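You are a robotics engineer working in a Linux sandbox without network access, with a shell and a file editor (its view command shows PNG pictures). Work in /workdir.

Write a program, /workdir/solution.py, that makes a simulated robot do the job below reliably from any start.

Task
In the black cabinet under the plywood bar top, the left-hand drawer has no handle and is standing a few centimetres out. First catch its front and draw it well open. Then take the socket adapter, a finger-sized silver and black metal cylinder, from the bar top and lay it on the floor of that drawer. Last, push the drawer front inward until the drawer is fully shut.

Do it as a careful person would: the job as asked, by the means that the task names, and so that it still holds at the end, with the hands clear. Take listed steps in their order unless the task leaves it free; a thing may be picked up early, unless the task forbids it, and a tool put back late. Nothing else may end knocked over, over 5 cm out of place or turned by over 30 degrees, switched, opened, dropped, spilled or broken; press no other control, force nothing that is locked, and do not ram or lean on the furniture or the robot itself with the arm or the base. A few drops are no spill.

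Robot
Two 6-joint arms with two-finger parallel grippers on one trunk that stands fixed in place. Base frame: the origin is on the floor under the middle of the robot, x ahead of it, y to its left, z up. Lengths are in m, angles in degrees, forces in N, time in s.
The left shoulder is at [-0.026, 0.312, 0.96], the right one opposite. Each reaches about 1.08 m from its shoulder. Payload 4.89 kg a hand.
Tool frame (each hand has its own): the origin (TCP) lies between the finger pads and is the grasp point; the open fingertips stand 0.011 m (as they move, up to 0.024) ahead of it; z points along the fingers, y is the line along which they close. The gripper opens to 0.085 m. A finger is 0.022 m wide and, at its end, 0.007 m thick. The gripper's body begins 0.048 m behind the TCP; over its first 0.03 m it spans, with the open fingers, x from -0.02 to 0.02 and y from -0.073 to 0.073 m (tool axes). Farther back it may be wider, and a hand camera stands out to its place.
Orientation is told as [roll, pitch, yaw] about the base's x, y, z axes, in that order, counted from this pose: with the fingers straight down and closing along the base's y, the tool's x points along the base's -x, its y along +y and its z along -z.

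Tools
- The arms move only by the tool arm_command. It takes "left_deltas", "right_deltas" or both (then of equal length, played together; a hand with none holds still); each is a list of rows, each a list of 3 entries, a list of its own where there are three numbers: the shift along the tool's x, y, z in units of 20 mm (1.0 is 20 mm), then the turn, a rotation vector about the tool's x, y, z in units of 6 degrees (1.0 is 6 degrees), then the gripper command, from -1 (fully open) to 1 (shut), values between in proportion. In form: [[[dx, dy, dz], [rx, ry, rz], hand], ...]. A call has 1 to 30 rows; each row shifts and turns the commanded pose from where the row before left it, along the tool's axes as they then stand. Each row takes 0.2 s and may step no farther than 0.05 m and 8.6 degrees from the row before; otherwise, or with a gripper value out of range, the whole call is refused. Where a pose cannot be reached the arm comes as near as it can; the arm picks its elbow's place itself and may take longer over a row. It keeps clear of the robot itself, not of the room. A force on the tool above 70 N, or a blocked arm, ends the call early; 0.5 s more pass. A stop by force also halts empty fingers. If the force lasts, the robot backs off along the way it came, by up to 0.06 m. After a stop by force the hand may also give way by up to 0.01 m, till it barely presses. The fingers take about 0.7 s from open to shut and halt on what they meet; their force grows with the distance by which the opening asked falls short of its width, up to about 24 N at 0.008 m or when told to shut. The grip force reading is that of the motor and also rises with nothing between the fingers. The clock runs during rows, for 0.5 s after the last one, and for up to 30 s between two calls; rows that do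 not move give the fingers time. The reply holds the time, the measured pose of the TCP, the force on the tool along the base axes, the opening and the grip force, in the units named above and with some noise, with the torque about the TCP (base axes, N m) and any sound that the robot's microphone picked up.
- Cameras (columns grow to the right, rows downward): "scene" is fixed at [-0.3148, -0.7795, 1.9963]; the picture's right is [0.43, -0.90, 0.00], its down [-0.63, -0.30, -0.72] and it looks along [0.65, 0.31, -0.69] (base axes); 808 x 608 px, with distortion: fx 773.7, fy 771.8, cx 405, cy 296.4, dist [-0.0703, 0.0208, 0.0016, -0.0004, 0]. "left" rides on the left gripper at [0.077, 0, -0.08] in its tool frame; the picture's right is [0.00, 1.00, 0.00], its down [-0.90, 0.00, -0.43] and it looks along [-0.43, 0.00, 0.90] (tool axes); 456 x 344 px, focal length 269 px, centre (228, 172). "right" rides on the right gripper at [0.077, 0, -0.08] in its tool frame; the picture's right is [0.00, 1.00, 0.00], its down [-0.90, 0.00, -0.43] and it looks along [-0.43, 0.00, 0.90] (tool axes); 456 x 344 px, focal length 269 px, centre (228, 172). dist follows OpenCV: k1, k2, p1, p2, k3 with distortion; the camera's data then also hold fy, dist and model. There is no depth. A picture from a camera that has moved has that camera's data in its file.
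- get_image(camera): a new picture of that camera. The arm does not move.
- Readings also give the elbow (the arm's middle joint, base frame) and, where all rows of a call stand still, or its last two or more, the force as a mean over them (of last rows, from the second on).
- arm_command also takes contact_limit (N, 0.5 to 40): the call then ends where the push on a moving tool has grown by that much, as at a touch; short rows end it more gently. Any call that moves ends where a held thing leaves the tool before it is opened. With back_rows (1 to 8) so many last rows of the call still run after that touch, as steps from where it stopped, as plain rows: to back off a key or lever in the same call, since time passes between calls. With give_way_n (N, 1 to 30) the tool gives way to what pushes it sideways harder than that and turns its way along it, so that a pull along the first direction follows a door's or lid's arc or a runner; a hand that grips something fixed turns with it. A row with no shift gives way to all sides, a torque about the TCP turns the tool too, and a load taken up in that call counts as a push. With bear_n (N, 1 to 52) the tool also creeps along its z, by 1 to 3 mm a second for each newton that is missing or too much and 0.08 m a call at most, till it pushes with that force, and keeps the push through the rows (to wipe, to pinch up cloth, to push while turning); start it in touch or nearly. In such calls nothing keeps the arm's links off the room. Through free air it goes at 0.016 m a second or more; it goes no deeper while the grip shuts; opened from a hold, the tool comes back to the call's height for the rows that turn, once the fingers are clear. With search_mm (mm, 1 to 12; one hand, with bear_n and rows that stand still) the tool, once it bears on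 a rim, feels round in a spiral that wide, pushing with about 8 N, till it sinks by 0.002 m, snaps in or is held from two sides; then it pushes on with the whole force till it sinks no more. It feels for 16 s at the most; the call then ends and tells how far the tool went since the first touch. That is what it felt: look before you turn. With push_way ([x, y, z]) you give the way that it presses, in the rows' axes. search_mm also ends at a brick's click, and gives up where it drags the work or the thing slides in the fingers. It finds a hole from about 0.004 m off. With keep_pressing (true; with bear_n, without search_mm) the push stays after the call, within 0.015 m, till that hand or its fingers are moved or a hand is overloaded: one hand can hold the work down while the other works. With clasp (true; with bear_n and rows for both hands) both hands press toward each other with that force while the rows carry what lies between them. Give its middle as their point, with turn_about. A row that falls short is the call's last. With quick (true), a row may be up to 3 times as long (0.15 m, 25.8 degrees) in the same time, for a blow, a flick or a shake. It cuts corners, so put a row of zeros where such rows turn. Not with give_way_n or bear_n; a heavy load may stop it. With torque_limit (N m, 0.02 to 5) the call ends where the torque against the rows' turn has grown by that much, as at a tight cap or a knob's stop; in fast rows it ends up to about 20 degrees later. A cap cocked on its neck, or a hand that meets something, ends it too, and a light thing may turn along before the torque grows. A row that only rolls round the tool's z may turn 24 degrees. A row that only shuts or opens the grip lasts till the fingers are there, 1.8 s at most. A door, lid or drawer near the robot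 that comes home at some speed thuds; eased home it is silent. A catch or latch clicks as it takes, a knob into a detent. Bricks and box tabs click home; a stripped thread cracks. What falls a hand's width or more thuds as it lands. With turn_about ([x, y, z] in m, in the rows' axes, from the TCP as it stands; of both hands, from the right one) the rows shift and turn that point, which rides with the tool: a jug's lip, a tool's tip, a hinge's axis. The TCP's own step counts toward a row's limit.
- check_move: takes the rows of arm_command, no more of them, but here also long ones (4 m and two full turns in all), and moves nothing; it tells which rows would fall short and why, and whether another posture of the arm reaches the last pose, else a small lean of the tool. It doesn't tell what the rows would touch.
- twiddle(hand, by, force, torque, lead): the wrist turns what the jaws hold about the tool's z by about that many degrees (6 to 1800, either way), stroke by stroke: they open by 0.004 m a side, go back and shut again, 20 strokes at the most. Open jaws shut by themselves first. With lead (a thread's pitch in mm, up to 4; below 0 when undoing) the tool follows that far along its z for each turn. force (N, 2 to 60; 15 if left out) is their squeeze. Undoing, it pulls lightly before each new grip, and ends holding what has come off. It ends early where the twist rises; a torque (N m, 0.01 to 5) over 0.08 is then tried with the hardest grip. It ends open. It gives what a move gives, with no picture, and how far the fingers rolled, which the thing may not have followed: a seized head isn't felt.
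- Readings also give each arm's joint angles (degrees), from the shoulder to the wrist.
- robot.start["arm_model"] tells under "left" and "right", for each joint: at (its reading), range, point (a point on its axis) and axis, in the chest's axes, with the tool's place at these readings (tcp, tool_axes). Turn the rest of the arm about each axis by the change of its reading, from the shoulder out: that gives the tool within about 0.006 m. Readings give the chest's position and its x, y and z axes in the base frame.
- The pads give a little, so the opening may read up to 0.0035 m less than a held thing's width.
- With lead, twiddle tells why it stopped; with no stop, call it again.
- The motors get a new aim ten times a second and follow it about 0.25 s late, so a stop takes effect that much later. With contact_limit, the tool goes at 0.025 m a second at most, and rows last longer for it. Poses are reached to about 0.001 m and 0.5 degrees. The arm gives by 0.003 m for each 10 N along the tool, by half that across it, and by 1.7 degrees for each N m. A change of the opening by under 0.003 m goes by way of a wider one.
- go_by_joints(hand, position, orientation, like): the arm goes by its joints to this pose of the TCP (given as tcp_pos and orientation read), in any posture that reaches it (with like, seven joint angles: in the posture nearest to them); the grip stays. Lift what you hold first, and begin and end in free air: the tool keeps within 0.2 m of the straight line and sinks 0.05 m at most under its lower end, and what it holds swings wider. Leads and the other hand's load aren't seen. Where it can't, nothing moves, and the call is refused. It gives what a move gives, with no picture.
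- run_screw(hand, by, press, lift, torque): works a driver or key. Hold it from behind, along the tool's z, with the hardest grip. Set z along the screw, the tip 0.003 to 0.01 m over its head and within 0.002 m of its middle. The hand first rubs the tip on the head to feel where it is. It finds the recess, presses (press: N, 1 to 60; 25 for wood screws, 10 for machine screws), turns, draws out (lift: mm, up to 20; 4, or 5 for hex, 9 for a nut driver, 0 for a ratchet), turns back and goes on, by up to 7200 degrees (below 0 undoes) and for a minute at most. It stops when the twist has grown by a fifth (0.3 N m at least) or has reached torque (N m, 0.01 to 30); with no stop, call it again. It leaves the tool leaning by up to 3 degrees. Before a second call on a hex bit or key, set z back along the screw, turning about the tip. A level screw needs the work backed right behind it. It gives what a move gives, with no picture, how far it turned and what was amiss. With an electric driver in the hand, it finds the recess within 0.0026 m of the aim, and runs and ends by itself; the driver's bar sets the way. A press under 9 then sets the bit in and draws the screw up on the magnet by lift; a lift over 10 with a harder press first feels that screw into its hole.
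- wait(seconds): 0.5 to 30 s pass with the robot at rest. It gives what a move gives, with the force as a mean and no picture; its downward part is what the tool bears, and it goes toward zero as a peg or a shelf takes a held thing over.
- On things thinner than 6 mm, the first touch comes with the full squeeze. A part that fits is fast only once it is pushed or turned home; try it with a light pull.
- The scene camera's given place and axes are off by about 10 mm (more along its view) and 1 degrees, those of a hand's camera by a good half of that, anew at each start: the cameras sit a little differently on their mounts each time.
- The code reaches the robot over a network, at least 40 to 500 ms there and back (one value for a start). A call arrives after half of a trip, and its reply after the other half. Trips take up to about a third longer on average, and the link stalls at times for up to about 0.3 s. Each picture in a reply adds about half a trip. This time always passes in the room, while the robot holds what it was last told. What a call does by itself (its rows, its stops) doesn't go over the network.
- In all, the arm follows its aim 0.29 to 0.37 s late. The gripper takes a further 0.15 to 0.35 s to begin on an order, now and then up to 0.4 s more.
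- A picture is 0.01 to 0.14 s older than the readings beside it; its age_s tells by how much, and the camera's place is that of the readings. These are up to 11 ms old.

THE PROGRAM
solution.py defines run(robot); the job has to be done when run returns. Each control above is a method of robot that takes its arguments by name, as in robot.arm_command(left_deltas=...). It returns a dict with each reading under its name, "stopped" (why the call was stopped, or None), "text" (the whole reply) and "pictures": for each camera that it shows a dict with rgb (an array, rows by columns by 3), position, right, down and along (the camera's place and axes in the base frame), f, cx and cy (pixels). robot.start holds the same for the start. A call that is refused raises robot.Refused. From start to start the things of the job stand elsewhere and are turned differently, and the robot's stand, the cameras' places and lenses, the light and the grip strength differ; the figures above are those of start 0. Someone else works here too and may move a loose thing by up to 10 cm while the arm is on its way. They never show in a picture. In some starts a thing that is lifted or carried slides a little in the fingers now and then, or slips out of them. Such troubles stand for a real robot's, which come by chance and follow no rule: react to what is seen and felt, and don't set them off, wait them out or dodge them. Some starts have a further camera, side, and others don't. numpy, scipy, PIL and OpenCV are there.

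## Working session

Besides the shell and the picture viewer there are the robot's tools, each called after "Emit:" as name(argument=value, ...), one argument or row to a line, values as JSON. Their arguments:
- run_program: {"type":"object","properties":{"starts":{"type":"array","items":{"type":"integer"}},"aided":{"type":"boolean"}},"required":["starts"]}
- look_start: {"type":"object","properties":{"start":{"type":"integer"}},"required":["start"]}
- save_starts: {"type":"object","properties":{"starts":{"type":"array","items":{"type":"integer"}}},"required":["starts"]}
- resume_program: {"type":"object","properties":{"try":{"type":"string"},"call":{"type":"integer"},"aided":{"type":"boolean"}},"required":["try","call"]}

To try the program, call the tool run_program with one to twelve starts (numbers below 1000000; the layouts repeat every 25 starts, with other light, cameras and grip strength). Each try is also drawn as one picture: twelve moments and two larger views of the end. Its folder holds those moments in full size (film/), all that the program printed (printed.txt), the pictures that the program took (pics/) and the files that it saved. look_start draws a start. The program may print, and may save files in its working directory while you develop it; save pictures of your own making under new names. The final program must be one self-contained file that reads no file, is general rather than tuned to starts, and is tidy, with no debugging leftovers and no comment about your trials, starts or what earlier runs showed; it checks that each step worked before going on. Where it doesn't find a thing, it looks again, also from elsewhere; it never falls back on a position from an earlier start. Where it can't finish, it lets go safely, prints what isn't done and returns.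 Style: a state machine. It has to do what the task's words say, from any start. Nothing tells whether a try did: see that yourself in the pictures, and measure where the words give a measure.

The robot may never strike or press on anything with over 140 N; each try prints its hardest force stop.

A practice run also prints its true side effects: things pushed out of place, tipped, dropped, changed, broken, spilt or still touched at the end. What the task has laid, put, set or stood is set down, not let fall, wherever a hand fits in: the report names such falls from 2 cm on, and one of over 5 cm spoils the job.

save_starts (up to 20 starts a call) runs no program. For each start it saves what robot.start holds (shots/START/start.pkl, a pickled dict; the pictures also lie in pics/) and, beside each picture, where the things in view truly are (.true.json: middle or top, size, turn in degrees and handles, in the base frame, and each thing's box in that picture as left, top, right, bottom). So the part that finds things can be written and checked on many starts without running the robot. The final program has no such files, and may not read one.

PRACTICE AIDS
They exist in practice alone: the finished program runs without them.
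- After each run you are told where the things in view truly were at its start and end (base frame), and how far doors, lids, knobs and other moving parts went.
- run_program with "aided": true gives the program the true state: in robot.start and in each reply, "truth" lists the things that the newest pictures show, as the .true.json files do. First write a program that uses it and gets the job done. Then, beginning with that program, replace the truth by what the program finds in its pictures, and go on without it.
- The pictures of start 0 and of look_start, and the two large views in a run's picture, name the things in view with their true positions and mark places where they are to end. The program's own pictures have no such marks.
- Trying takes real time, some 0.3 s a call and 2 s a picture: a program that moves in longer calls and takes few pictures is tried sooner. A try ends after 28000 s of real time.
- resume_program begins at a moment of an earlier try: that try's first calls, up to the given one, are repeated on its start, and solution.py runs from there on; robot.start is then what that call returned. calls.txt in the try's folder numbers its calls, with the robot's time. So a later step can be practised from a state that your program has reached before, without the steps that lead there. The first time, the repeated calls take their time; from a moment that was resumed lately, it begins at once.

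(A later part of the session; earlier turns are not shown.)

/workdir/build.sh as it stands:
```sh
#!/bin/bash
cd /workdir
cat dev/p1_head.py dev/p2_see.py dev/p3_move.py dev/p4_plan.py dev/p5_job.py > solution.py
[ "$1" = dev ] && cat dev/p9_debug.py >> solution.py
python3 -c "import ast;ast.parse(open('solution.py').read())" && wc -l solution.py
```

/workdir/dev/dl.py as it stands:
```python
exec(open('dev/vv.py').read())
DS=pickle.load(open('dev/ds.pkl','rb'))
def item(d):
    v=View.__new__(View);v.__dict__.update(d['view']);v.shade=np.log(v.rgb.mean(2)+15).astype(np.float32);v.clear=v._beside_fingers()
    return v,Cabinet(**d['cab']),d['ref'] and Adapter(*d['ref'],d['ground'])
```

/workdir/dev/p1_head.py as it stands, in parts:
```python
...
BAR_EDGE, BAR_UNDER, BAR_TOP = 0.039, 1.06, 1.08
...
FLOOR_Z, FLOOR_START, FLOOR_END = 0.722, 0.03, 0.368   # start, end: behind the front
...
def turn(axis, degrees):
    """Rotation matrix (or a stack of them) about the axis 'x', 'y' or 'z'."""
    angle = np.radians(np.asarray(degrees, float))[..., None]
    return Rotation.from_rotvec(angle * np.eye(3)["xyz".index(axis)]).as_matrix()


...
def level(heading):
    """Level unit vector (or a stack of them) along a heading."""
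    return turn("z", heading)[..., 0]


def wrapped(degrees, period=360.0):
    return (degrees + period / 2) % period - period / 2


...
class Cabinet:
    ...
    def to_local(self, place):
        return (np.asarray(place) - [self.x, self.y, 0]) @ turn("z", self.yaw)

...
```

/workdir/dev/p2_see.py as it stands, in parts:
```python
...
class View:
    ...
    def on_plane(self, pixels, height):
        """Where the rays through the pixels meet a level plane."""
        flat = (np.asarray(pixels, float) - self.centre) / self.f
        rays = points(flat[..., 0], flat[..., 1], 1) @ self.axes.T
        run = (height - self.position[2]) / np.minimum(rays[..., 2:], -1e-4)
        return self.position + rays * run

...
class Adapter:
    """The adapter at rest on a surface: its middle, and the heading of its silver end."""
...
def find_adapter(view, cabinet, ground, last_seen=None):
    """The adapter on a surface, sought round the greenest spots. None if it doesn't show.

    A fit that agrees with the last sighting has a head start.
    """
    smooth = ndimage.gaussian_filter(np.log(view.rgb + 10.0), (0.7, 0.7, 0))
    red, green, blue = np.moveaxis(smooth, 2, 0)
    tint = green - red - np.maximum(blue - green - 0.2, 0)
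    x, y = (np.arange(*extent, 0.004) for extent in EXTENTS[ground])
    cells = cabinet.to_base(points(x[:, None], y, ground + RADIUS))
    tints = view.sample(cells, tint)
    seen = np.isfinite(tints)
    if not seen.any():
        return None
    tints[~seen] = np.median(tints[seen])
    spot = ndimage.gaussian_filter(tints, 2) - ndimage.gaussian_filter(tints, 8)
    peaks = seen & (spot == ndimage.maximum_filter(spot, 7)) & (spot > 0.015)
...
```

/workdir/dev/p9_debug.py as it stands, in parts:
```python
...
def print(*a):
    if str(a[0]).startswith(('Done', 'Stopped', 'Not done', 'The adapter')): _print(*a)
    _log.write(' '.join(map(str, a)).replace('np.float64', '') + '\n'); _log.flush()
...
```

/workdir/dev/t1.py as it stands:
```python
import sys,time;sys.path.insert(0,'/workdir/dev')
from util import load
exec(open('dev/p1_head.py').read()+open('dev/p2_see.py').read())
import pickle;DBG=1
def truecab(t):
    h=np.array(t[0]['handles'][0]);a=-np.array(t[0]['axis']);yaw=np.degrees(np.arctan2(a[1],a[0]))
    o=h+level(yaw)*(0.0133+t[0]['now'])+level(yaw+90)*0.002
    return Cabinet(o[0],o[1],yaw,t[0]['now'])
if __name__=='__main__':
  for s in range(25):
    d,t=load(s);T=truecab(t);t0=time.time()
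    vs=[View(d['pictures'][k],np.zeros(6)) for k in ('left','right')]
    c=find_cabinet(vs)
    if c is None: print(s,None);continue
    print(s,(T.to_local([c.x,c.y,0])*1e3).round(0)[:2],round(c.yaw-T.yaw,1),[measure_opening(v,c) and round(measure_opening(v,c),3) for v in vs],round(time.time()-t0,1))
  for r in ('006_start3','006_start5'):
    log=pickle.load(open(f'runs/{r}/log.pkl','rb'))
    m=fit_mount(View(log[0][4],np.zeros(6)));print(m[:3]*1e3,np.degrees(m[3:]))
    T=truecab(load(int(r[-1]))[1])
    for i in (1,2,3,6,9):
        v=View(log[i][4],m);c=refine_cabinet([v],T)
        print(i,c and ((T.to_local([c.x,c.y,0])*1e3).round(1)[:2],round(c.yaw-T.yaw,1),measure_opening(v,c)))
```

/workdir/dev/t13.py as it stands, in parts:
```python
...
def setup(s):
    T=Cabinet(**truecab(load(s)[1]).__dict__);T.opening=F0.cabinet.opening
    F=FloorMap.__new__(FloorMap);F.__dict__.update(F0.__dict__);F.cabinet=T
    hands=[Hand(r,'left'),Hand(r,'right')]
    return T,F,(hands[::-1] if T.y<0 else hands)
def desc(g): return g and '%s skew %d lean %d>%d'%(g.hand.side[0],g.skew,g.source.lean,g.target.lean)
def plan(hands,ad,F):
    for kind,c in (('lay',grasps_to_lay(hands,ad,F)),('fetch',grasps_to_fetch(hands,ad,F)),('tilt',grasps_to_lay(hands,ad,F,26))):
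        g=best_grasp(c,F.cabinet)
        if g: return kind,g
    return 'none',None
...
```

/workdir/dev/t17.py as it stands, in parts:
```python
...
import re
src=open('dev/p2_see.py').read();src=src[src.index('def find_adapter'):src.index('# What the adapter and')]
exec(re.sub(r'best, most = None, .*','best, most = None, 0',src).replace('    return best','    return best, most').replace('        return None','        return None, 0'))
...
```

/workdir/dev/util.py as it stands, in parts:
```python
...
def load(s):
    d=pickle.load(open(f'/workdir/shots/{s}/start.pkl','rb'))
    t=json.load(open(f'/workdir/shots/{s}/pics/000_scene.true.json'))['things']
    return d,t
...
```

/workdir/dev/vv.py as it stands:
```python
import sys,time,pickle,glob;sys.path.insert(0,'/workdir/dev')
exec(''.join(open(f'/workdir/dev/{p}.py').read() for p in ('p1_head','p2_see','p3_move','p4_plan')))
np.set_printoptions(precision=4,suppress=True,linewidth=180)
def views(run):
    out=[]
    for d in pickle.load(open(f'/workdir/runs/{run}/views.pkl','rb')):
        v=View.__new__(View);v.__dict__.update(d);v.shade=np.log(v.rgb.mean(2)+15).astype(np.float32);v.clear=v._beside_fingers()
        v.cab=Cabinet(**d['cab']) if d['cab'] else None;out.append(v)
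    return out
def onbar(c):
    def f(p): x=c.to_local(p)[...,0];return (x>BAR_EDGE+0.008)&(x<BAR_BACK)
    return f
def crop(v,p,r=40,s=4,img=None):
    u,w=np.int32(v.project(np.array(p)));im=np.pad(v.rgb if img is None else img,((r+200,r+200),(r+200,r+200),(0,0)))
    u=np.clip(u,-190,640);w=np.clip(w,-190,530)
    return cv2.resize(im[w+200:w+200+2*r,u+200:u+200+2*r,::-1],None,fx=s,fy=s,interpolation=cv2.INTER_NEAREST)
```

```bash
cd /workdir && cp dev/p2_see.py /tmp/p2_keep.py && python3 - <<'E'
p='dev/p2_see.py';s=open(p).read()
s=s.replace('''    tint = green - red - np.maximum(blue - green - 0.2, 0)
''','''    burnt_out = ndimage.gaussian_filter(np.clip((view.rgb[..., 0] - 240.0) / 12, 0, 1), 0.7)
    tint = green - red - np.maximum(blue - green - 0.2, 0) - 0.15 * burnt_out
''')
open(p,'w').write(s)
E
python3 dev/t17.py; python3 dev/t16.py 018
```

```text
138 [1.2296 1.4565 1.6586 1.9463]
46 find_adapter* 1.33 [ 5. -1.  1.] gain 1.23 blur 1.1 noise 0.5 [1.08 0.98 1.04]
57 find_adapter* 2.07 [-5. 10.  1.] gain 0.98 blur 0.5 noise 0.9 [1.03 1.1  1.08]
249 hover* 1.23 [-1. -0.  0.] gain 1.28 blur 1.0 noise 5.5 [1.15 0.97 0.98]
428 hover* 1.44 [0. 0. 0.] gain 0.94 blur 0.9 noise 3.4 [0.96 0.87 1.03]
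start50 f5:1.82(-2,1,-3) h6:1.88(-1,1,-1) g7:1.88(-2,1,-1) c11:1.88
start51 f5:2.32(-2,3,-1) h6:2.29(-2,2,-1) g7:2.11(-0,4,3) c11:2.36
start52 f7:2.41(0,1,-1) h8:2.03(-2,0,-0) g9:1.91(-3,-0,-1) c13:2.22
start53 f5:2.11(-0,2,-1) h6:1.91(2,0,0) g7:1.79(4,-0,0) c11:2.09
start54 f5:2.05(-0,-2,-1) h6:1.96(-2,-0,-1) g7:1.74 f8:1.87 h9:1.66 g10:1.90 f14:1.95 h15:1.91 g16:1.77 c20:1.98
start55 f5:1.96(-5,6,-2) h6:1.75(-1,2,-2) g7:2.00(-2,1,-1) f10:2.19 h11:2.06 g12:1.88 f14:2.22 h15:2.04 g16:1.86 f19:2.16 h20:1.98 g21:1.87 c25:2.29
start56 f5:1.39(-5,0,2) f6:2.02(-3,0,2) h7:2.21(-1,0,-1) g8:2.17(-1,-0,-2) c12:2.14
start57 f5:1.81(-0,-1,-0) h6:2.10(0,-1,0) g7:1.85(0,-1,-0) c11:2.09
start58 f5:2.13(-2,-1,-2) h7:1.95(-2,-0,-1) g8:1.99(-2,-0,-1) c12:2.07
start59 f5:1.71(-1,2,-0) h6:2.27(-1,1,0) g7:2.29(-1,2,3) c11:2.32
start60 f7:1.80(2,-1,-1) h8:1.90(2,1,-1) g9:1.77(2,2,-1) f13:2.03 h14:1.96 g15:1.95 c19:1.86
start61 f5:2.28(1,-1,-0) h6:2.01(-0,0,-0) g7:1.98(-1,1,-0) c11:2.32
```

```bash
cd /workdir && ./build.sh dev
```

```text
1161 solution.py
```

Emit:
run_program(
  starts=[62,63,64,65,66,67,68,69,70,71,72,73],
)

```text
start 62: the program ran to its end; ended at 155 s after 51 calls; force stops 0; side effects: none; picture: runs/019_start62/film.png
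truly, at the start (base frame, m): far black cabinet left drawer middle [0.877, -0.066, 0.749], slid to 0.06 (shut 0.0, open 0.36); socket adapter middle [0.97, 0.027, 1.091], turned 75.0 degrees
truly, at the end (base frame, m): far black cabinet left drawer middle [0.937, -0.066, 0.749], slid to -0.0 (shut 0.0, open 0.36); socket adapter middle [1.08, -0.009, 0.732], turned 90.0 degrees
truly, parts that move: far black cabinet left drawer slides from 0 (shut) to 360 (open) mm: 60 at the start, -0 to 349.2 on the way, -0 at the end; bar clamp jaw slides from -80 (shut) to 100 (open) mm: 0 at the start, 0 to 0 on the way, 0 at the end; bar clamp trigger slides from 0 (shut) to 10 (open) mm: -0 at the start, -0 to -0 on the way, -0 at the end; far black cabinet left door turns from 0 (shut) to 105 (open) degrees: 0 at the start, 0 to 0 on the way, 0 at the end
Done: the adapter lies in the drawer, and the drawer is shut.

start 63: the program ran to its end; ended at 141 s after 49 calls; force stops 0; side effects: none; picture: runs/019_start63/film.png
truly, at the start (base frame, m): far black cabinet left drawer middle [0.877, 0.134, 0.749], slid to 0.06 (shut 0.0, open 0.36); socket adapter middle [0.998, 0.143, 1.091], turned 165.0 degrees; far black cabinet left drawer floor top [0.907, 0.132, 0.722], turned -90.0 degrees
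truly, at the end (base frame, m): far black cabinet left drawer middle [0.937, 0.134, 0.749], slid to -0.0 (shut 0.0, open 0.36); socket adapter middle [1.083, 0.204, 0.732], turned -179.0 degrees
truly, parts that move: far black cabinet left drawer slides from 0 (shut) to 360 (open) mm: 60 at the start, -0 to 349.4 on the way, -0 at the end; bar clamp jaw slides from -80 (shut) to 100 (open) mm: 0 at the start, 0 to 0 on the way, 0 at the end; bar clamp trigger slides from 0 (shut) to 10 (open) mm: -0 at the start, -0 to -0 on the way, -0 at the end; bar clamp release button slides from 0 (shut) to 4 (open) mm: -0 at the start, -0 to -0 on the way, -0 at the end; far black cabinet left door turns from 0 (shut) to 105 (open) degrees: 0 at the start, 0 to 0 on the way, 0 at the end
Done: the adapter lies in the drawer, and the drawer is shut.

start 64: the program ran to its end; ended at 139 s after 48 calls; force stops 0; side effects: none; picture: runs/019_start64/film.png
truly, at the start (base frame, m): far black cabinet left drawer middle [0.827, -0.016, 0.749], slid to 0.06 (shut 0.0, open 0.36); socket adapter middle [0.984, -0.175, 1.091], turned -105.0 degrees; far black cabinet left drawer floor top [0.857, -0.018, 0.722], turned -90.0 degrees
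truly, at the end (base frame, m): far black cabinet left drawer middle [0.887, -0.016, 0.749], slid to -0.0 (shut 0.0, open 0.36); socket adapter middle [1.024, -0.086, 0.732], turned -90.0 degrees
truly, parts that move: far black cabinet left drawer slides from 0 (shut) to 360 (open) mm: 60 at the start, -0 to 351.7 on the way, -0 at the end; bar clamp jaw slides from -80 (shut) to 100 (open) mm: 0 at the start, 0 to 0 on the way, 0 at the end; bar clamp trigger slides from 0 (shut) to 10 (open) mm: -0 at the start, -0 to -0 on the way, -0 at the end; bar clamp release button slides from 0 (shut) to 4 (open) mm: -0 at the start, -0 to -0 on the way, -0 at the end; far black cabinet left door turns from 0 (shut) to 105 (open) degrees: 0 at the start, 0 to 0 on the way, 0 at the end
Done: the adapter lies in the drawer, and the drawer is shut.

start 65: the program ran to its end; ended at 146 s after 49 calls; force stops 0; side effects: none; picture: runs/019_start65/film.png
truly, at the start (base frame, m): far black cabinet left drawer middle [0.827, -0.216, 0.749], slid to 0.06 (shut 0.0, open 0.36); socket adapter middle [0.99, -0.119, 1.091], turned 32.0 degrees; far black cabinet left drawer floor top [0.857, -0.218, 0.722], turned -90.0 degrees
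truly, at the end (base frame, m): far black cabinet left drawer middle [0.887, -0.216, 0.749], slid to -0.0 (shut 0.0, open 0.36); socket adapter middle [1.03, -0.289, 0.732], turned 0.0 degrees
truly, parts that move: far black cabinet left drawer slides from 0 (shut) to 360 (open) mm: 60 at the start, -0 to 349.6 on the way, -0 at the end; bar clamp trigger slides from 0 (shut) to 10 (open) mm: -0 at the start, -0 to -0 on the way, -0 at the end; bar clamp release button slides from 0 (shut) to 4 (open) mm: -0 at the start, -0 to -0 on the way, -0 at the end; bar clamp jaw slides from -80 (shut) to 100 (open) mm: 0 at the start, 0 to 0 on the way, 0 at the end; far black cabinet left door turns from 0 (shut) to 105 (open) degrees: 0 at the start, 0 to 0 on the way, 0 at the end
Done: the adapter lies in the drawer, and the drawer is shut.

start 66: the program ran to its end; ended at 263 s after 108 calls; force stops 0; side effects: socket driver was dropped, not set down; picture: runs/019_start66/film.png
truly, at the start (base frame, m): far black cabinet left drawer middle [0.877, 0.084, 0.749], slid to 0.06 (shut 0.0, open 0.36); socket adapter middle [0.868, 0.291, 1.091], turned 124.0 degrees; far black cabinet left drawer floor top [0.907, 0.083, 0.722], turned -90.0 degrees
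truly, at the end (base frame, m): far black cabinet left drawer middle [0.937, 0.084, 0.749], slid to -0.0 (shut 0.0, open 0.36); socket adapter middle [1.198, 0.147, 0.732], turned -158.0 degrees
truly, parts that move: far black cabinet left drawer slides from 0 (shut) to 360 (open) mm: 60 at the start, -0 to 350.8 on the way, -0 at the end; bar clamp release button slides from 0 (shut) to 4 (open) mm: -0 at the start, -0 to -0 on the way, -0 at the end; bar clamp jaw slides from -80 (shut) to 100 (open) mm: 0 at the start, 0 to 0 on the way, 0 at the end; bar clamp trigger slides from 0 (shut) to 10 (open) mm: -0 at the start, -0 to -0 on the way, -0 at the end
The adapter fell into the drawer and can't be taken up to be laid afresh.
Not done: lay the adapter in it.

start 67: the program ran to its end; ended at 134 s after 48 calls; force stops 0; side effects: none; picture: runs/019_start67/film.png
truly, at the start (base frame, m): far black cabinet left drawer middle [0.877, -0.066, 0.749], slid to 0.06 (shut 0.0, open 0.36); socket adapter middle [1.012, -0.13, 1.091], turned -45.0 degrees; far black cabinet left drawer floor top [0.907, -0.068, 0.722], turned -90.0 degrees
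truly, at the end (base frame, m): far black cabinet left drawer middle [0.937, -0.066, 0.749], slid to -0.0 (shut 0.0, open 0.36); socket adapter middle [1.076, -0.122, 0.732], turned -92.0 degrees
truly, parts that move: far black cabinet left drawer slides from 0 (shut) to 360 (open) mm: 60 at the start, -0 to 351.1 on the way, -0 at the end; bar clamp jaw slides from -80 (shut) to 100 (open) mm: 0 at the start, 0 to 0 on the way, 0 at the end; bar clamp trigger slides from 0 (shut) to 10 (open) mm: -0 at the start, -0 to -0 on the way, -0 at the end; bar clamp release button slides from 0 (shut) to 4 (open) mm: -0 at the start, -0 to -0 on the way, -0 at the end; far black cabinet left door turns from 0 (shut) to 105 (open) degrees: 0 at the start, 0 to 0 on the way, 0 at the end
Done: the adapter lies in the drawer, and the drawer is shut.

start 68: the program ran to its end; ended at 154 s after 56 calls; force stops 0; side effects: none; picture: runs/019_start68/film.png
truly, at the start (base frame, m): far black cabinet left drawer middle [0.927, 0.134, 0.749], slid to 0.06 (shut 0.0, open 0.36); socket adapter middle [1.03, 0.154, 1.091], turned -133.0 degrees
truly, at the end (base frame, m): far black cabinet left drawer middle [0.987, 0.134, 0.749], slid to -0.0 (shut 0.0, open 0.36); socket adapter middle [1.135, 0.199, 0.732], turned -179.0 degrees
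truly, parts that move: far black cabinet left drawer slides from 0 (shut) to 360 (open) mm: 60 at the start, -0 to 355.1 on the way, -0 at the end; bar clamp release button slides from 0 (shut) to 4 (open) mm: -0 at the start, -0 to -0 on the way, -0 at the end; bar clamp jaw slides from -80 (shut) to 100 (open) mm: 0 at the start, 0 to 0 on the way, 0 at the end; bar clamp trigger slides from 0 (shut) to 10 (open) mm: -0 at the start, -0 to -0 on the way, -0 at the end; far black cabinet left door turns from 0 (shut) to 105 (open) degrees: 0 at the start, 0 to 0 on the way, 0 at the end
Done: the adapter lies in the drawer, and the drawer is shut.

start 69: the program ran to its end; ended at 141 s after 53 calls; force stops 0; side effects: none; picture: runs/019_start69/film.png
truly, at the start (base frame, m): far black cabinet left drawer middle [0.827, 0.184, 0.749], slid to 0.06 (shut 0.0, open 0.36); socket adapter middle [1.038, 0.229, 1.091], turned -83.0 degrees; far black cabinet left drawer floor top [0.857, 0.183, 0.722], turned -90.0 degrees
truly, at the end (base frame, m): far black cabinet left drawer middle [0.887, 0.184, 0.749], slid to -0.0 (shut 0.0, open 0.36); socket adapter middle [1.035, 0.249, 0.732], turned -94.0 degrees
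truly, parts that move: far black cabinet left drawer slides from 0 (shut) to 360 (open) mm: 60 at the start, -0 to 353.2 on the way, -0 at the end; bar clamp release button slides from 0 (shut) to 4 (open) mm: -0 at the start, -0 to -0 on the way, -0 at the end; bar clamp jaw slides from -80 (shut) to 100 (open) mm: 0 at the start, 0 to 0 on the way, 0 at the end; bar clamp trigger slides from 0 (shut) to 10 (open) mm: -0 at the start, -0 to -0 on the way, -0 at the end; far black cabinet left door turns from 0 (shut) to 105 (open) degrees: 0 at the start, 0 to 0 on the way, 0 at the end
Done: the adapter lies in the drawer, and the drawer is shut.

start 70: the program ran to its end; ended at 148 s after 56 calls; force stops 0; side effects: none; picture: runs/019_start70/film.png
truly, at the start (base frame, m): far black cabinet left drawer middle [0.877, 0.134, 0.749], slid to 0.06 (shut 0.0, open 0.36); socket adapter middle [0.932, -0.048, 1.091], turned -70.0 degrees
truly, at the end (base frame, m): far black cabinet left drawer middle [0.937, 0.134, 0.749], slid to -0.0 (shut 0.0, open 0.36); socket adapter middle [1.077, 0.074, 0.732], turned -88.0 degrees
truly, parts that move: far black cabinet left drawer slides from 0 (shut) to 360 (open) mm: 60 at the start, -0 to 349.1 on the way, -0 at the end; bar clamp release button slides from 0 (shut) to 4 (open) mm: -0 at the start, -0 to -0 on the way, -0 at the end; bar clamp jaw slides from -80 (shut) to 100 (open) mm: 0 at the start, 0 to 0 on the way, 0 at the end; bar clamp trigger slides from 0 (shut) to 10 (open) mm: -0 at the start, -0 to -0 on the way, -0 at the end; far black cabinet right drawer slides from 0 (shut) to 360 (open) mm: 0 at the start, 0 to 0 on the way, 0 at the end; far black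 cabinet left door turns from 0 (shut) to 105 (open) degrees: 0 at the start, 0 to 0 on the way, 0 at the end
Done: the adapter lies in the drawer, and the drawer is shut.

start 71: the program ran to its end; ended at 133 s after 48 calls; force stops 0; side effects: none; picture: runs/019_start71/film.png
truly, at the start (base frame, m): far black cabinet left drawer middle [0.827, 0.134, 0.749], slid to 0.06 (shut 0.0, open 0.36); socket adapter middle [0.948, 0.104, 1.091], turned -74.0 degrees; far black cabinet left drawer floor top [0.857, 0.132, 0.722], turned -90.0 degrees
truly, at the end (base frame, m): far black cabinet left drawer middle [0.887, 0.134, 0.749], slid to -0.0 (shut 0.0, open 0.36); socket adapter middle [1.031, 0.193, 0.732], turned -93.0 degrees
truly, parts that move: far black cabinet left drawer slides from 0 (shut) to 360 (open) mm: 60 at the start, -0 to 351.6 on the way, -0 at the end; bar clamp release button slides from 0 (shut) to 4 (open) mm: -0 at the start, -0 to -0 on the way, -0 at the end; bar clamp jaw slides from -80 (shut) to 100 (open) mm: 0 at the start, 0 to 0 on the way, 0 at the end; bar clamp trigger slides from 0 (shut) to 10 (open) mm: -0 at the start, -0 to -0 on the way, -0 at the end; far black cabinet left door turns from 0 (shut) to 105 (open) degrees: 0 at the start, 0 to 0 on the way, 0 at the end
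Done: the adapter lies in the drawer, and the drawer is shut.

start 72: the program ran to its end; ended at 132 s after 48 calls; force stops 0; side effects: none; picture: runs/019_start72/film.png
truly, at the start (base frame, m): far black cabinet left drawer middle [0.827, 0.084, 0.749], slid to 0.06 (shut 0.0, open 0.36); socket adapter middle [0.966, 0.199, 1.091], turned -110.0 degrees; far black cabinet left drawer floor top [0.857, 0.082, 0.722], turned -90.0 degrees
truly, at the end (base frame, m): far black cabinet left drawer middle [0.887, 0.084, 0.749], slid to -0.0 (shut 0.0, open 0.36); socket adapter middle [1.023, 0.149, 0.732], turned -90.0 degrees
truly, parts that move: far black cabinet left drawer slides from 0 (shut) to 360 (open) mm: 60 at the start, -0 to 350.6 on the way, -0 at the end; bar clamp release button slides from 0 (shut) to 4 (open) mm: -0 at the start, -0 to -0 on the way, -0 at the end; bar clamp jaw slides from -80 (shut) to 100 (open) mm: 0 at the start, 0 to 0 on the way, 0 at the end; bar clamp trigger slides from 0 (shut) to 10 (open) mm: -0 at the start, -0 to -0 on the way, -0 at the end; far black cabinet left door turns from 0 (shut) to 105 (open) degrees: 0 at the start, 0 to 0 on the way, 0 at the end
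Done: the adapter lies in the drawer, and the drawer is shut.

start 73: the program ran to its end; ended at 186 s after 67 calls; force stops 0; side effects: none; picture: runs/019_start73/film.png
truly, at the start (base frame, m): far black cabinet left drawer middle [0.877, -0.166, 0.749], slid to 0.06 (shut 0.0, open 0.36); socket adapter middle [1.019, -0.136, 1.091], turned 148.0 degrees; far black cabinet left drawer floor top [0.907, -0.167, 0.722], turned -90.0 degrees
truly, at the end (base frame, m): far black cabinet left drawer middle [0.937, -0.166, 0.749], slid to -0.0 (shut 0.0, open 0.36); socket adapter middle [1.082, -0.239, 0.732], turned -180.0 degrees
truly, parts that move: far black cabinet left drawer slides from 0 (shut) to 360 (open) mm: 60 at the start, -0 to 352.6 on the way, -0 at the end; bar clamp trigger slides from 0 (shut) to 10 (open) mm: -0 at the start, -0 to -0 on the way, -0 at the end; bar clamp jaw slides from -80 (shut) to 100 (open) mm: 0 at the start, 0 to 0 on the way, 0 at the end; bar clamp release button slides from 0 (shut) to 4 (open) mm: -0 at the start, -0 to -0 on the way, -0 at the end; far black cabinet right drawer slides from 0 (shut) to 360 (open) mm: 0 at the start, 0 to 0 on the way, 0 at the end; far black cabinet left door turns from 0 (shut) to 105 (open) degrees: 0 at the start, 0 to 0 on the way, 0 at the end
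Done: the adapter lies in the drawer, and the drawer is shut.
```

```bash
cd /workdir && python3 dev/sm.py 019
```

```text
start62 FMDcmahgCskP. l90/38 z0.743 w0.0749 x-0.0410 
start63 FMDcmahgCskP. l0/38 z0.750 w0.0219 x-0.0410 
start64 FMDcmahgCskP. r90/34 z0.743 w0.0745 x-0.0400 
start65 FMDcmahgCskP. r0/34 z0.752 w0.0214 x-0.0400 
start66 FMDcmahgCahgCamhP. l0/34 SLIP[0.095, 0.22, 1.132] l0/34 SLIP[-0.169, 0.063, 1.082] carry:thud None:find_adapter None:find_adapter None:find_adapter None:find_adapter None:find_adapter None:find_adapter None:find_adapter None:find_adapter None:find_adapter None:find_adapter None:find_adapter None:find_adapter None:find_adapter None:find_adapter None:find_adapter None:find_adapter None:find_adapter None:find_adapter x-0.0410 Not done: lay the adapter in it.
start67 FMDcmahgCskP. r90/42 z0.742 w0.075 x-0.0410 
start68 FMDcmahgahgCskP. l90/-48 None:find_adapter l0/34 z0.752 w0.0204 x-0.0390 
start69 FMDcmahghgCskP. l90/42 l90/30 z0.742 w0.0759 x-0.0410 
start70 FMDcmahghgCskP. r90/30 r90/22 z0.742 w0.0758 x-0.0420 
start71 FMDcmahgCskP. l90/34 z0.743 w0.0756 x-0.0400 
start72 FMDcmahgCskP. l90/26 z0.741 w0.0752 x-0.0410 
start73 FMDcmahgCsahgCskP. r30/42 z1.107 w0.0211 r0/30 z0.750 w0.0204 x-0.0410 
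```

```bash
cd /workdir && sed -n '/== carry/,/== push/p' runs/019_start66/log.txt | cut -c1-170 | grep -E 'left the|== |Adapter|Hold' ; python3 - <<'E'
exec(open('dev/vv.py').read())
V=views('019_start66');print(len(V))
for k in range(13,len(V)): print(k,V[k].cab.to_local(V[k].position).round(2),end='; ')
K=[k for k in range(13,len(V)) if V[k].cab.to_local(V[k].position)[2]<1.1]
T=[cv2.resize(V[k].rgb[:,:,::-1],None,fx=1.4,fy=1.4,interpolation=cv2.INTER_CUBIC) for k in K[-3:]+[len(V)-1]];print(K)
cv2.imwrite('pics/m.png',np.vstack([np.hstack(T[:2]),np.hstack(T[2:])]))
E
```

```text
== carry
   l 8  at [0.095  0.2201 1.1321] F [-0.3, -0.4, -0.1] w 0.0 t 77.1 stopped in row 1 (left hand): the held thing left the tool; the commanded pose is now the measured one
== find_adapter
    find_adapter Adapter(middle=array([0.8714, 0.3011, 1.091 ]), heading=(310.75), ground=1.08) 1.3s
== hover
    find_adapter Adapter(middle=array([0.873, 0.301, 1.091]), heading=(310.75), ground=1.08) 1.3s
    left 0 Hold(point=array([0.8795, 0.2934, 1.091 ]), heading=(310.75), lean=34) Hold(point=array([0.7475, 0.1477, 0.733 ]), heading=(0.27420383442965224), lean=np.int64
== grip
    find_adapter Adapter(middle=array([0.8727, 0.3011, 1.091 ]), heading=(311.5), ground=1.08) 1.1s
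== carry
   l 41  at [-0.1692  0.0631  1.082 ] F [-0.8, -0.4, 0.5] w 0.0 t 109.3 stopped in row 26 (left hand): the held thing left the tool; the commanded pose is now the measure
== find_adapter
    find_adapter Adapter(middle=array([0.8428, 0.1462, 0.733 ]), heading=(22.25), ground=0.722) 1.2s
== map_floor
== hover
== push_shut
35
13 [-0.28  0.06  1.11]; 14 [-0.19  0.06  1.36]; 15 [-0.19 -0.09  1.36]; 16 [-0.19  0.21  1.36]; 17 [-0.25 -0.    1.18]; 18 [-0.27  0.04  1.1 ]; 19 [-0.26 -0.04  1.09]; 20 [-0.21 -0.    1.15]; 21 [-0.21  0.15  1.15]; 22 [-0.21 -0.15  1.15]; 23 [-0.19  0.36  1.36]; 24 [-0.27  0.06  1.37]; 25 [-0.28 -0.09  1.37]; 26 [-0.27  0.21  1.37]; 27 [-0.28  0.36  1.37]; 28 [-0.25 -0.    0.94]; 29 [-0.21 -0.35  1.15]; 30 [-0.16 -0.2   1.25]; 31 [-0.19 -0.08  1.36]; 32 [-0.25  0.01  1.17]; 33 [-0.26  0.05  1.09]; 34 [-0.25  0.01  1.17]; [18, 19, 28, 33]
```

View /workdir/pics/m.png

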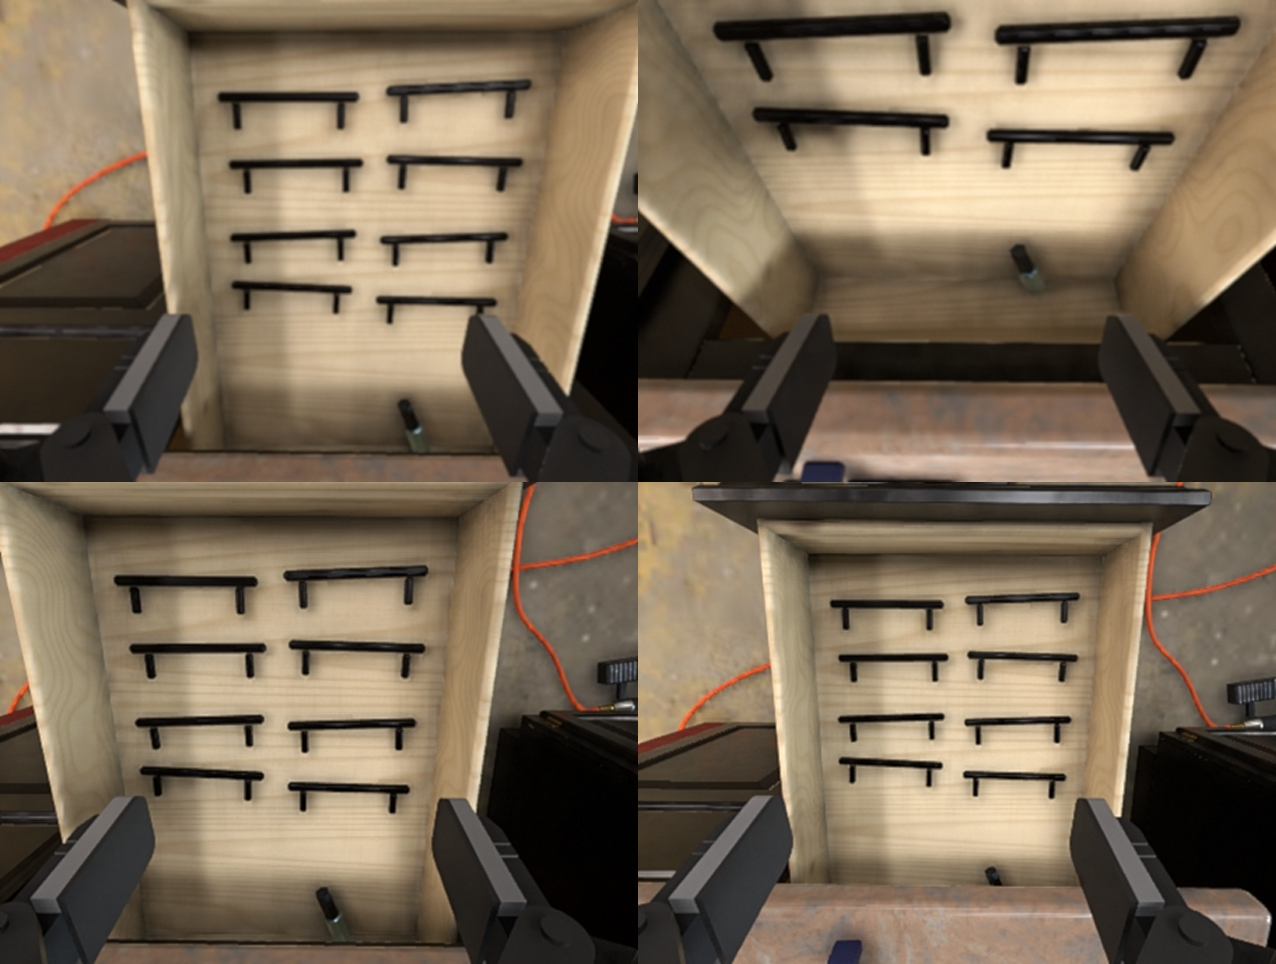

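```bash
cd /workdir && cat > dev/t18.py <<'E'
exec(open('dev/t13.py').read().split("if __name__")[0])
def moved(k):
    g=np.random.default_rng(k);s=k%25;T,F,hands=setup(s);a=[x for x in load(s)[1] if 'adapter' in x['name']][0]
    while True:
        p=np.array(a['centre'])+g.uniform(0.03,0.1)*level(g.uniform(0,360))
        if T.to_local(p)[0]>0.08: break
    h=a['yaw']+180+g.uniform(-35,35);kind,G=plan(hands,Adapter(p,h,BAR_TOP),F)
    return s,p.round(2).tolist(),T.to_local(p)[:2].round(2).tolist(),round(wrapped(h,180)),kind,desc(G)
if __name__=='__main__':
    V=views('019_start66');v=V[28];c=v.cab
    for px in (245,272):
        ray=v.axes@np.r_[(np.array([228,px])-v.centre)/v.f,1];o=c.to_local(v.position);r=ray@turn('z',c.yaw)
        print(px,[(x,round(float(o[2]+(x-o[0])/r[0]*r[2]),4)) for x in (-0.036,0,0.019)])
    print('back',c.to_local(v.on_plane([228,198],FLOOR_Z)))
    with Pool(2) as P: res=P.map(moved,range(200))
    print(Counter(x[4] for x in res))
    for x in res:
        if x[4] in('none','tilt'): print(x)
E
time python3 dev/t18.py
```

```text
245 [(-0.036, 0.8576), (0, 0.8437), (0.019, 0.8363)]
272 [(-0.036, 0.8791), (0, 0.8688), (0.019, 0.8634)]
back [ 0.1165 -0.0089  0.722 ]multiprocessing.pool.RemoteTraceback: 
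"""
Traceback (most recent call last):
  File "/workdir/dev/t18.py", line 3, in moved
    g=np.random.default_rng(k);s=k%25;T,F,hands=setup(s);a=[x for x in load(s)[1] if 'adapter' in x['name']][0]
                                                ~~~~~^^^
  File "<string>", line 11, in setup
  File "<string>", line 546, in __init__
AttributeError: 'numpy.ndarray' object has no attribute 'start'. Did you mean: 'sort'?
"""

The above exception was the direct cause of the following exception:

Traceback (most recent call last):
  File "/workdir/dev/t18.py", line 15, in <module>
    with Pool(2) as P: res=P.map(moved,range(200))
                           ~~~~~^^^^^^^^^^^^^^^^^^
AttributeError: 'numpy.ndarray' object has no attribute 'start'

real	0m1.840s
user	0m1.585s
sys	0m0.236s
```

```bash
cd /workdir && sed -i "s/;r=ray@/;rr=ray@/; s#(x-o\[0\])/r\[0\]\*r\[2\]#(x-o[0])/rr[0]*rr[2]#" dev/t18.py && time python3 dev/t18.py
```

```text
245 [(-0.036, 0.8576), (0, 0.8437), (0.019, 0.8363)]
272 [(-0.036, 0.8791), (0, 0.8688), (0.019, 0.8634)]
back [ 0.1165 -0.0089  0.722 ]
Counter({'lay': 145, 'fetch': 28, 'none': 27})
(4, [1.08, 0.08, 1.09], [0.21, -0.05], 41, 'none', None)
(7, [1.06, 0.12, 1.09], [0.34, 0.04], 20, 'none', None)
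(13, [1.05, 0.07, 1.09], [0.29, -0.06], 7, 'none', None)
(17, [1.06, -0.05, 1.09], [0.29, 0.01], -41, 'none', None)
(19, [1.09, 0.2, 1.09], [0.37, 0.02], 81, 'none', None)
(6, [1.11, -0.26, 1.09], [0.39, -0.14], -68, 'none', None)
(18, [1.1, 0.17, 1.09], [0.28, 0.04], 13, 'none', None)
(6, [1.11, -0.29, 1.09], [0.39, -0.17], -46, 'none', None)
(9, [1.07, 0.19, 1.09], [0.35, 0.11], 39, 'none', None)
(10, [1.08, 0.18, 1.09], [0.31, 0.0], -38, 'none', None)
(17, [1.05, -0.09, 1.09], [0.29, -0.02], -44, 'none', None)
(1, [1.05, 0.08, 1.09], [0.28, -0.0], -82, 'none', None)
(4, [1.07, 0.08, 1.09], [0.21, -0.06], 63, 'none', None)
(7, [1.06, 0.09, 1.09], [0.35, 0.0], -19, 'none', None)
(9, [1.1, 0.21, 1.09], [0.38, 0.12], 83, 'none', None)
(17, [1.08, -0.1, 1.09], [0.31, -0.03], -55, 'none', None)
(6, [1.12, -0.27, 1.09], [0.4, -0.16], 74, 'none', None)
(9, [1.07, 0.2, 1.09], [0.35, 0.11], 84, 'none', None)
(17, [1.06, -0.05, 1.09], [0.29, 0.01], -38, 'none', None)
(18, [1.12, 0.12, 1.09], [0.3, -0.02], 31, 'none', None)
(23, [1.09, -0.11, 1.09], [0.32, 0.05], -52, 'none', None)
(18, [1.09, 0.15, 1.09], [0.27, 0.01], 47, 'none', None)
(19, [1.12, 0.26, 1.09], [0.4, 0.08], 83, 'none', None)
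(13, [1.08, 0.16, 1.09], [0.31, 0.02], -10, 'none', None)
(18, [1.08, 0.17, 1.09], [0.26, 0.03], 69, 'none', None)
(4, [1.08, 0.0, 1.09], [0.21, -0.13], 65, 'none', None)
(19, [1.1, 0.16, 1.09], [0.38, -0.02], 80, 'none', None)
real	3m16.291s
user	5m59.841s
sys	0m0.821s
```

```bash
cd /workdir && cat > dev/t19.py <<'E'
import glob,re,sys;sys.path.insert(0,'dev')
import numpy as np
from util import load
seen=set();N=set()
for f in sorted(glob.glob('runs/*/log.txt')):
    s=int(f.split('start')[1].split('/')[0]);t=open(f).read().split('== carry')[0]
    A=re.findall(r'find_adapter Adapter\(middle=array\(\[(.*?)\]\), heading=\(?([-\d.]+)',t)
    if len(A)<2: continue
    N.add(s)
    a=[x for x in load(s%25)[1] if 'adapter' in x['name']][0];P=np.array(a['centre']);Q=np.array(eval(A[-1][0]))
    if np.linalg.norm(P-Q)>0.015 and s not in seen:
        seen.add(s);sh=min(np.hypot(Q[0]+.026,Q[1]-y) for y in(.312,-.312));sh0=min(np.hypot(P[0]+.026,P[1]-y) for y in(.312,-.312))
        print(s,P[:2].round(3),'->',Q[:2].round(3),'d',(Q-P)[:2].round(3),round(np.linalg.norm(P-Q),3),'turn',round((float(A[-1][1])-a['yaw'])%360-180),'shoulder %.3f->%.3f'%(sh0,sh))
print(len(seen),'of',len(N))
print(sorted(round(min(np.hypot(a['centre'][0]+.026,a['centre'][1]-y) for y in(.312,-.312)),3).item() for s in range(25) for a in load(s)[1] if 'adapter' in a['name']))
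E
python3 dev/t19.py
```

```text
4 [0.99  0.035] -> [ 1.007 -0.016] d [ 0.017 -0.051] 0.054 turn -30 shoulder 1.053->1.075
6 [ 1.027 -0.297] -> [ 0.999 -0.373] d [-0.028 -0.076] 0.081 turn -15 shoulder 1.053->1.027
14 [ 0.984 -0.175] -> [ 0.908 -0.144] d [-0.076  0.031] 0.082 turn -27 shoulder 1.019->0.949
2 [0.881 0.021] -> [ 0.88  -0.062] d [-0.001 -0.083] 0.083 turn -2 shoulder 0.953->0.940
23 [ 1.019 -0.136] -> [ 0.976 -0.182] d [-0.043 -0.046] 0.063 turn 15 shoulder 1.060->1.010
26 [0.965 0.087] -> [ 0.922 -0.003] d [-0.043 -0.09 ] 0.099 turn 0 shoulder 1.016->0.997
36 [0.812 0.073] -> [0.902 0.083] d [0.09 0.01] 0.09 turn 26 shoulder 0.871->0.955
40 [ 0.99  -0.118] -> [ 1.011 -0.189] d [ 0.021 -0.071] 0.074 turn -32 shoulder 1.034->1.045
30 [ 0.951 -0.343] -> [ 0.903 -0.389] d [-0.048 -0.046] 0.067 turn -36 shoulder 0.977->0.932
47 [0.966 0.199] -> [1.03  0.219] d [0.064 0.02 ] 0.067 turn 14 shoulder 0.998->1.061
24 [ 0.986 -0.153] -> [ 0.961 -0.212] d [-0.025 -0.059] 0.064 turn -8 shoulder 1.024->0.992
38 [0.998 0.143] -> [0.952 0.231] d [-0.046  0.088] 0.1 turn -16 shoulder 1.038->0.981
54 [0.99  0.035] -> [ 0.993 -0.047] d [ 0.003 -0.082] 0.082 turn -18 shoulder 1.053->1.053
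68 [1.03  0.154] -> [0.97  0.227] d [-0.06   0.073] 0.095 turn -22 shoulder 1.068->0.999
69 [1.038 0.228] -> [0.984 0.241] d [-0.054  0.013] 0.056 turn -18 shoulder 1.067->1.012
70 [ 0.932 -0.048] -> [ 0.876 -0.101] d [-0.056 -0.053] 0.077 turn -26 shoulder 0.994->0.927
16 of 61
[0.83, 0.871, 0.894, 0.953, 0.97, 0.977, 0.994, 0.996, 0.998, 1.016, 1.019, 1.024, 1.034, 1.036, 1.038, 1.04, 1.053, 1.053, 1.054, 1.055, 1.06, 1.063, 1.066, 1.067, 1.068]
```

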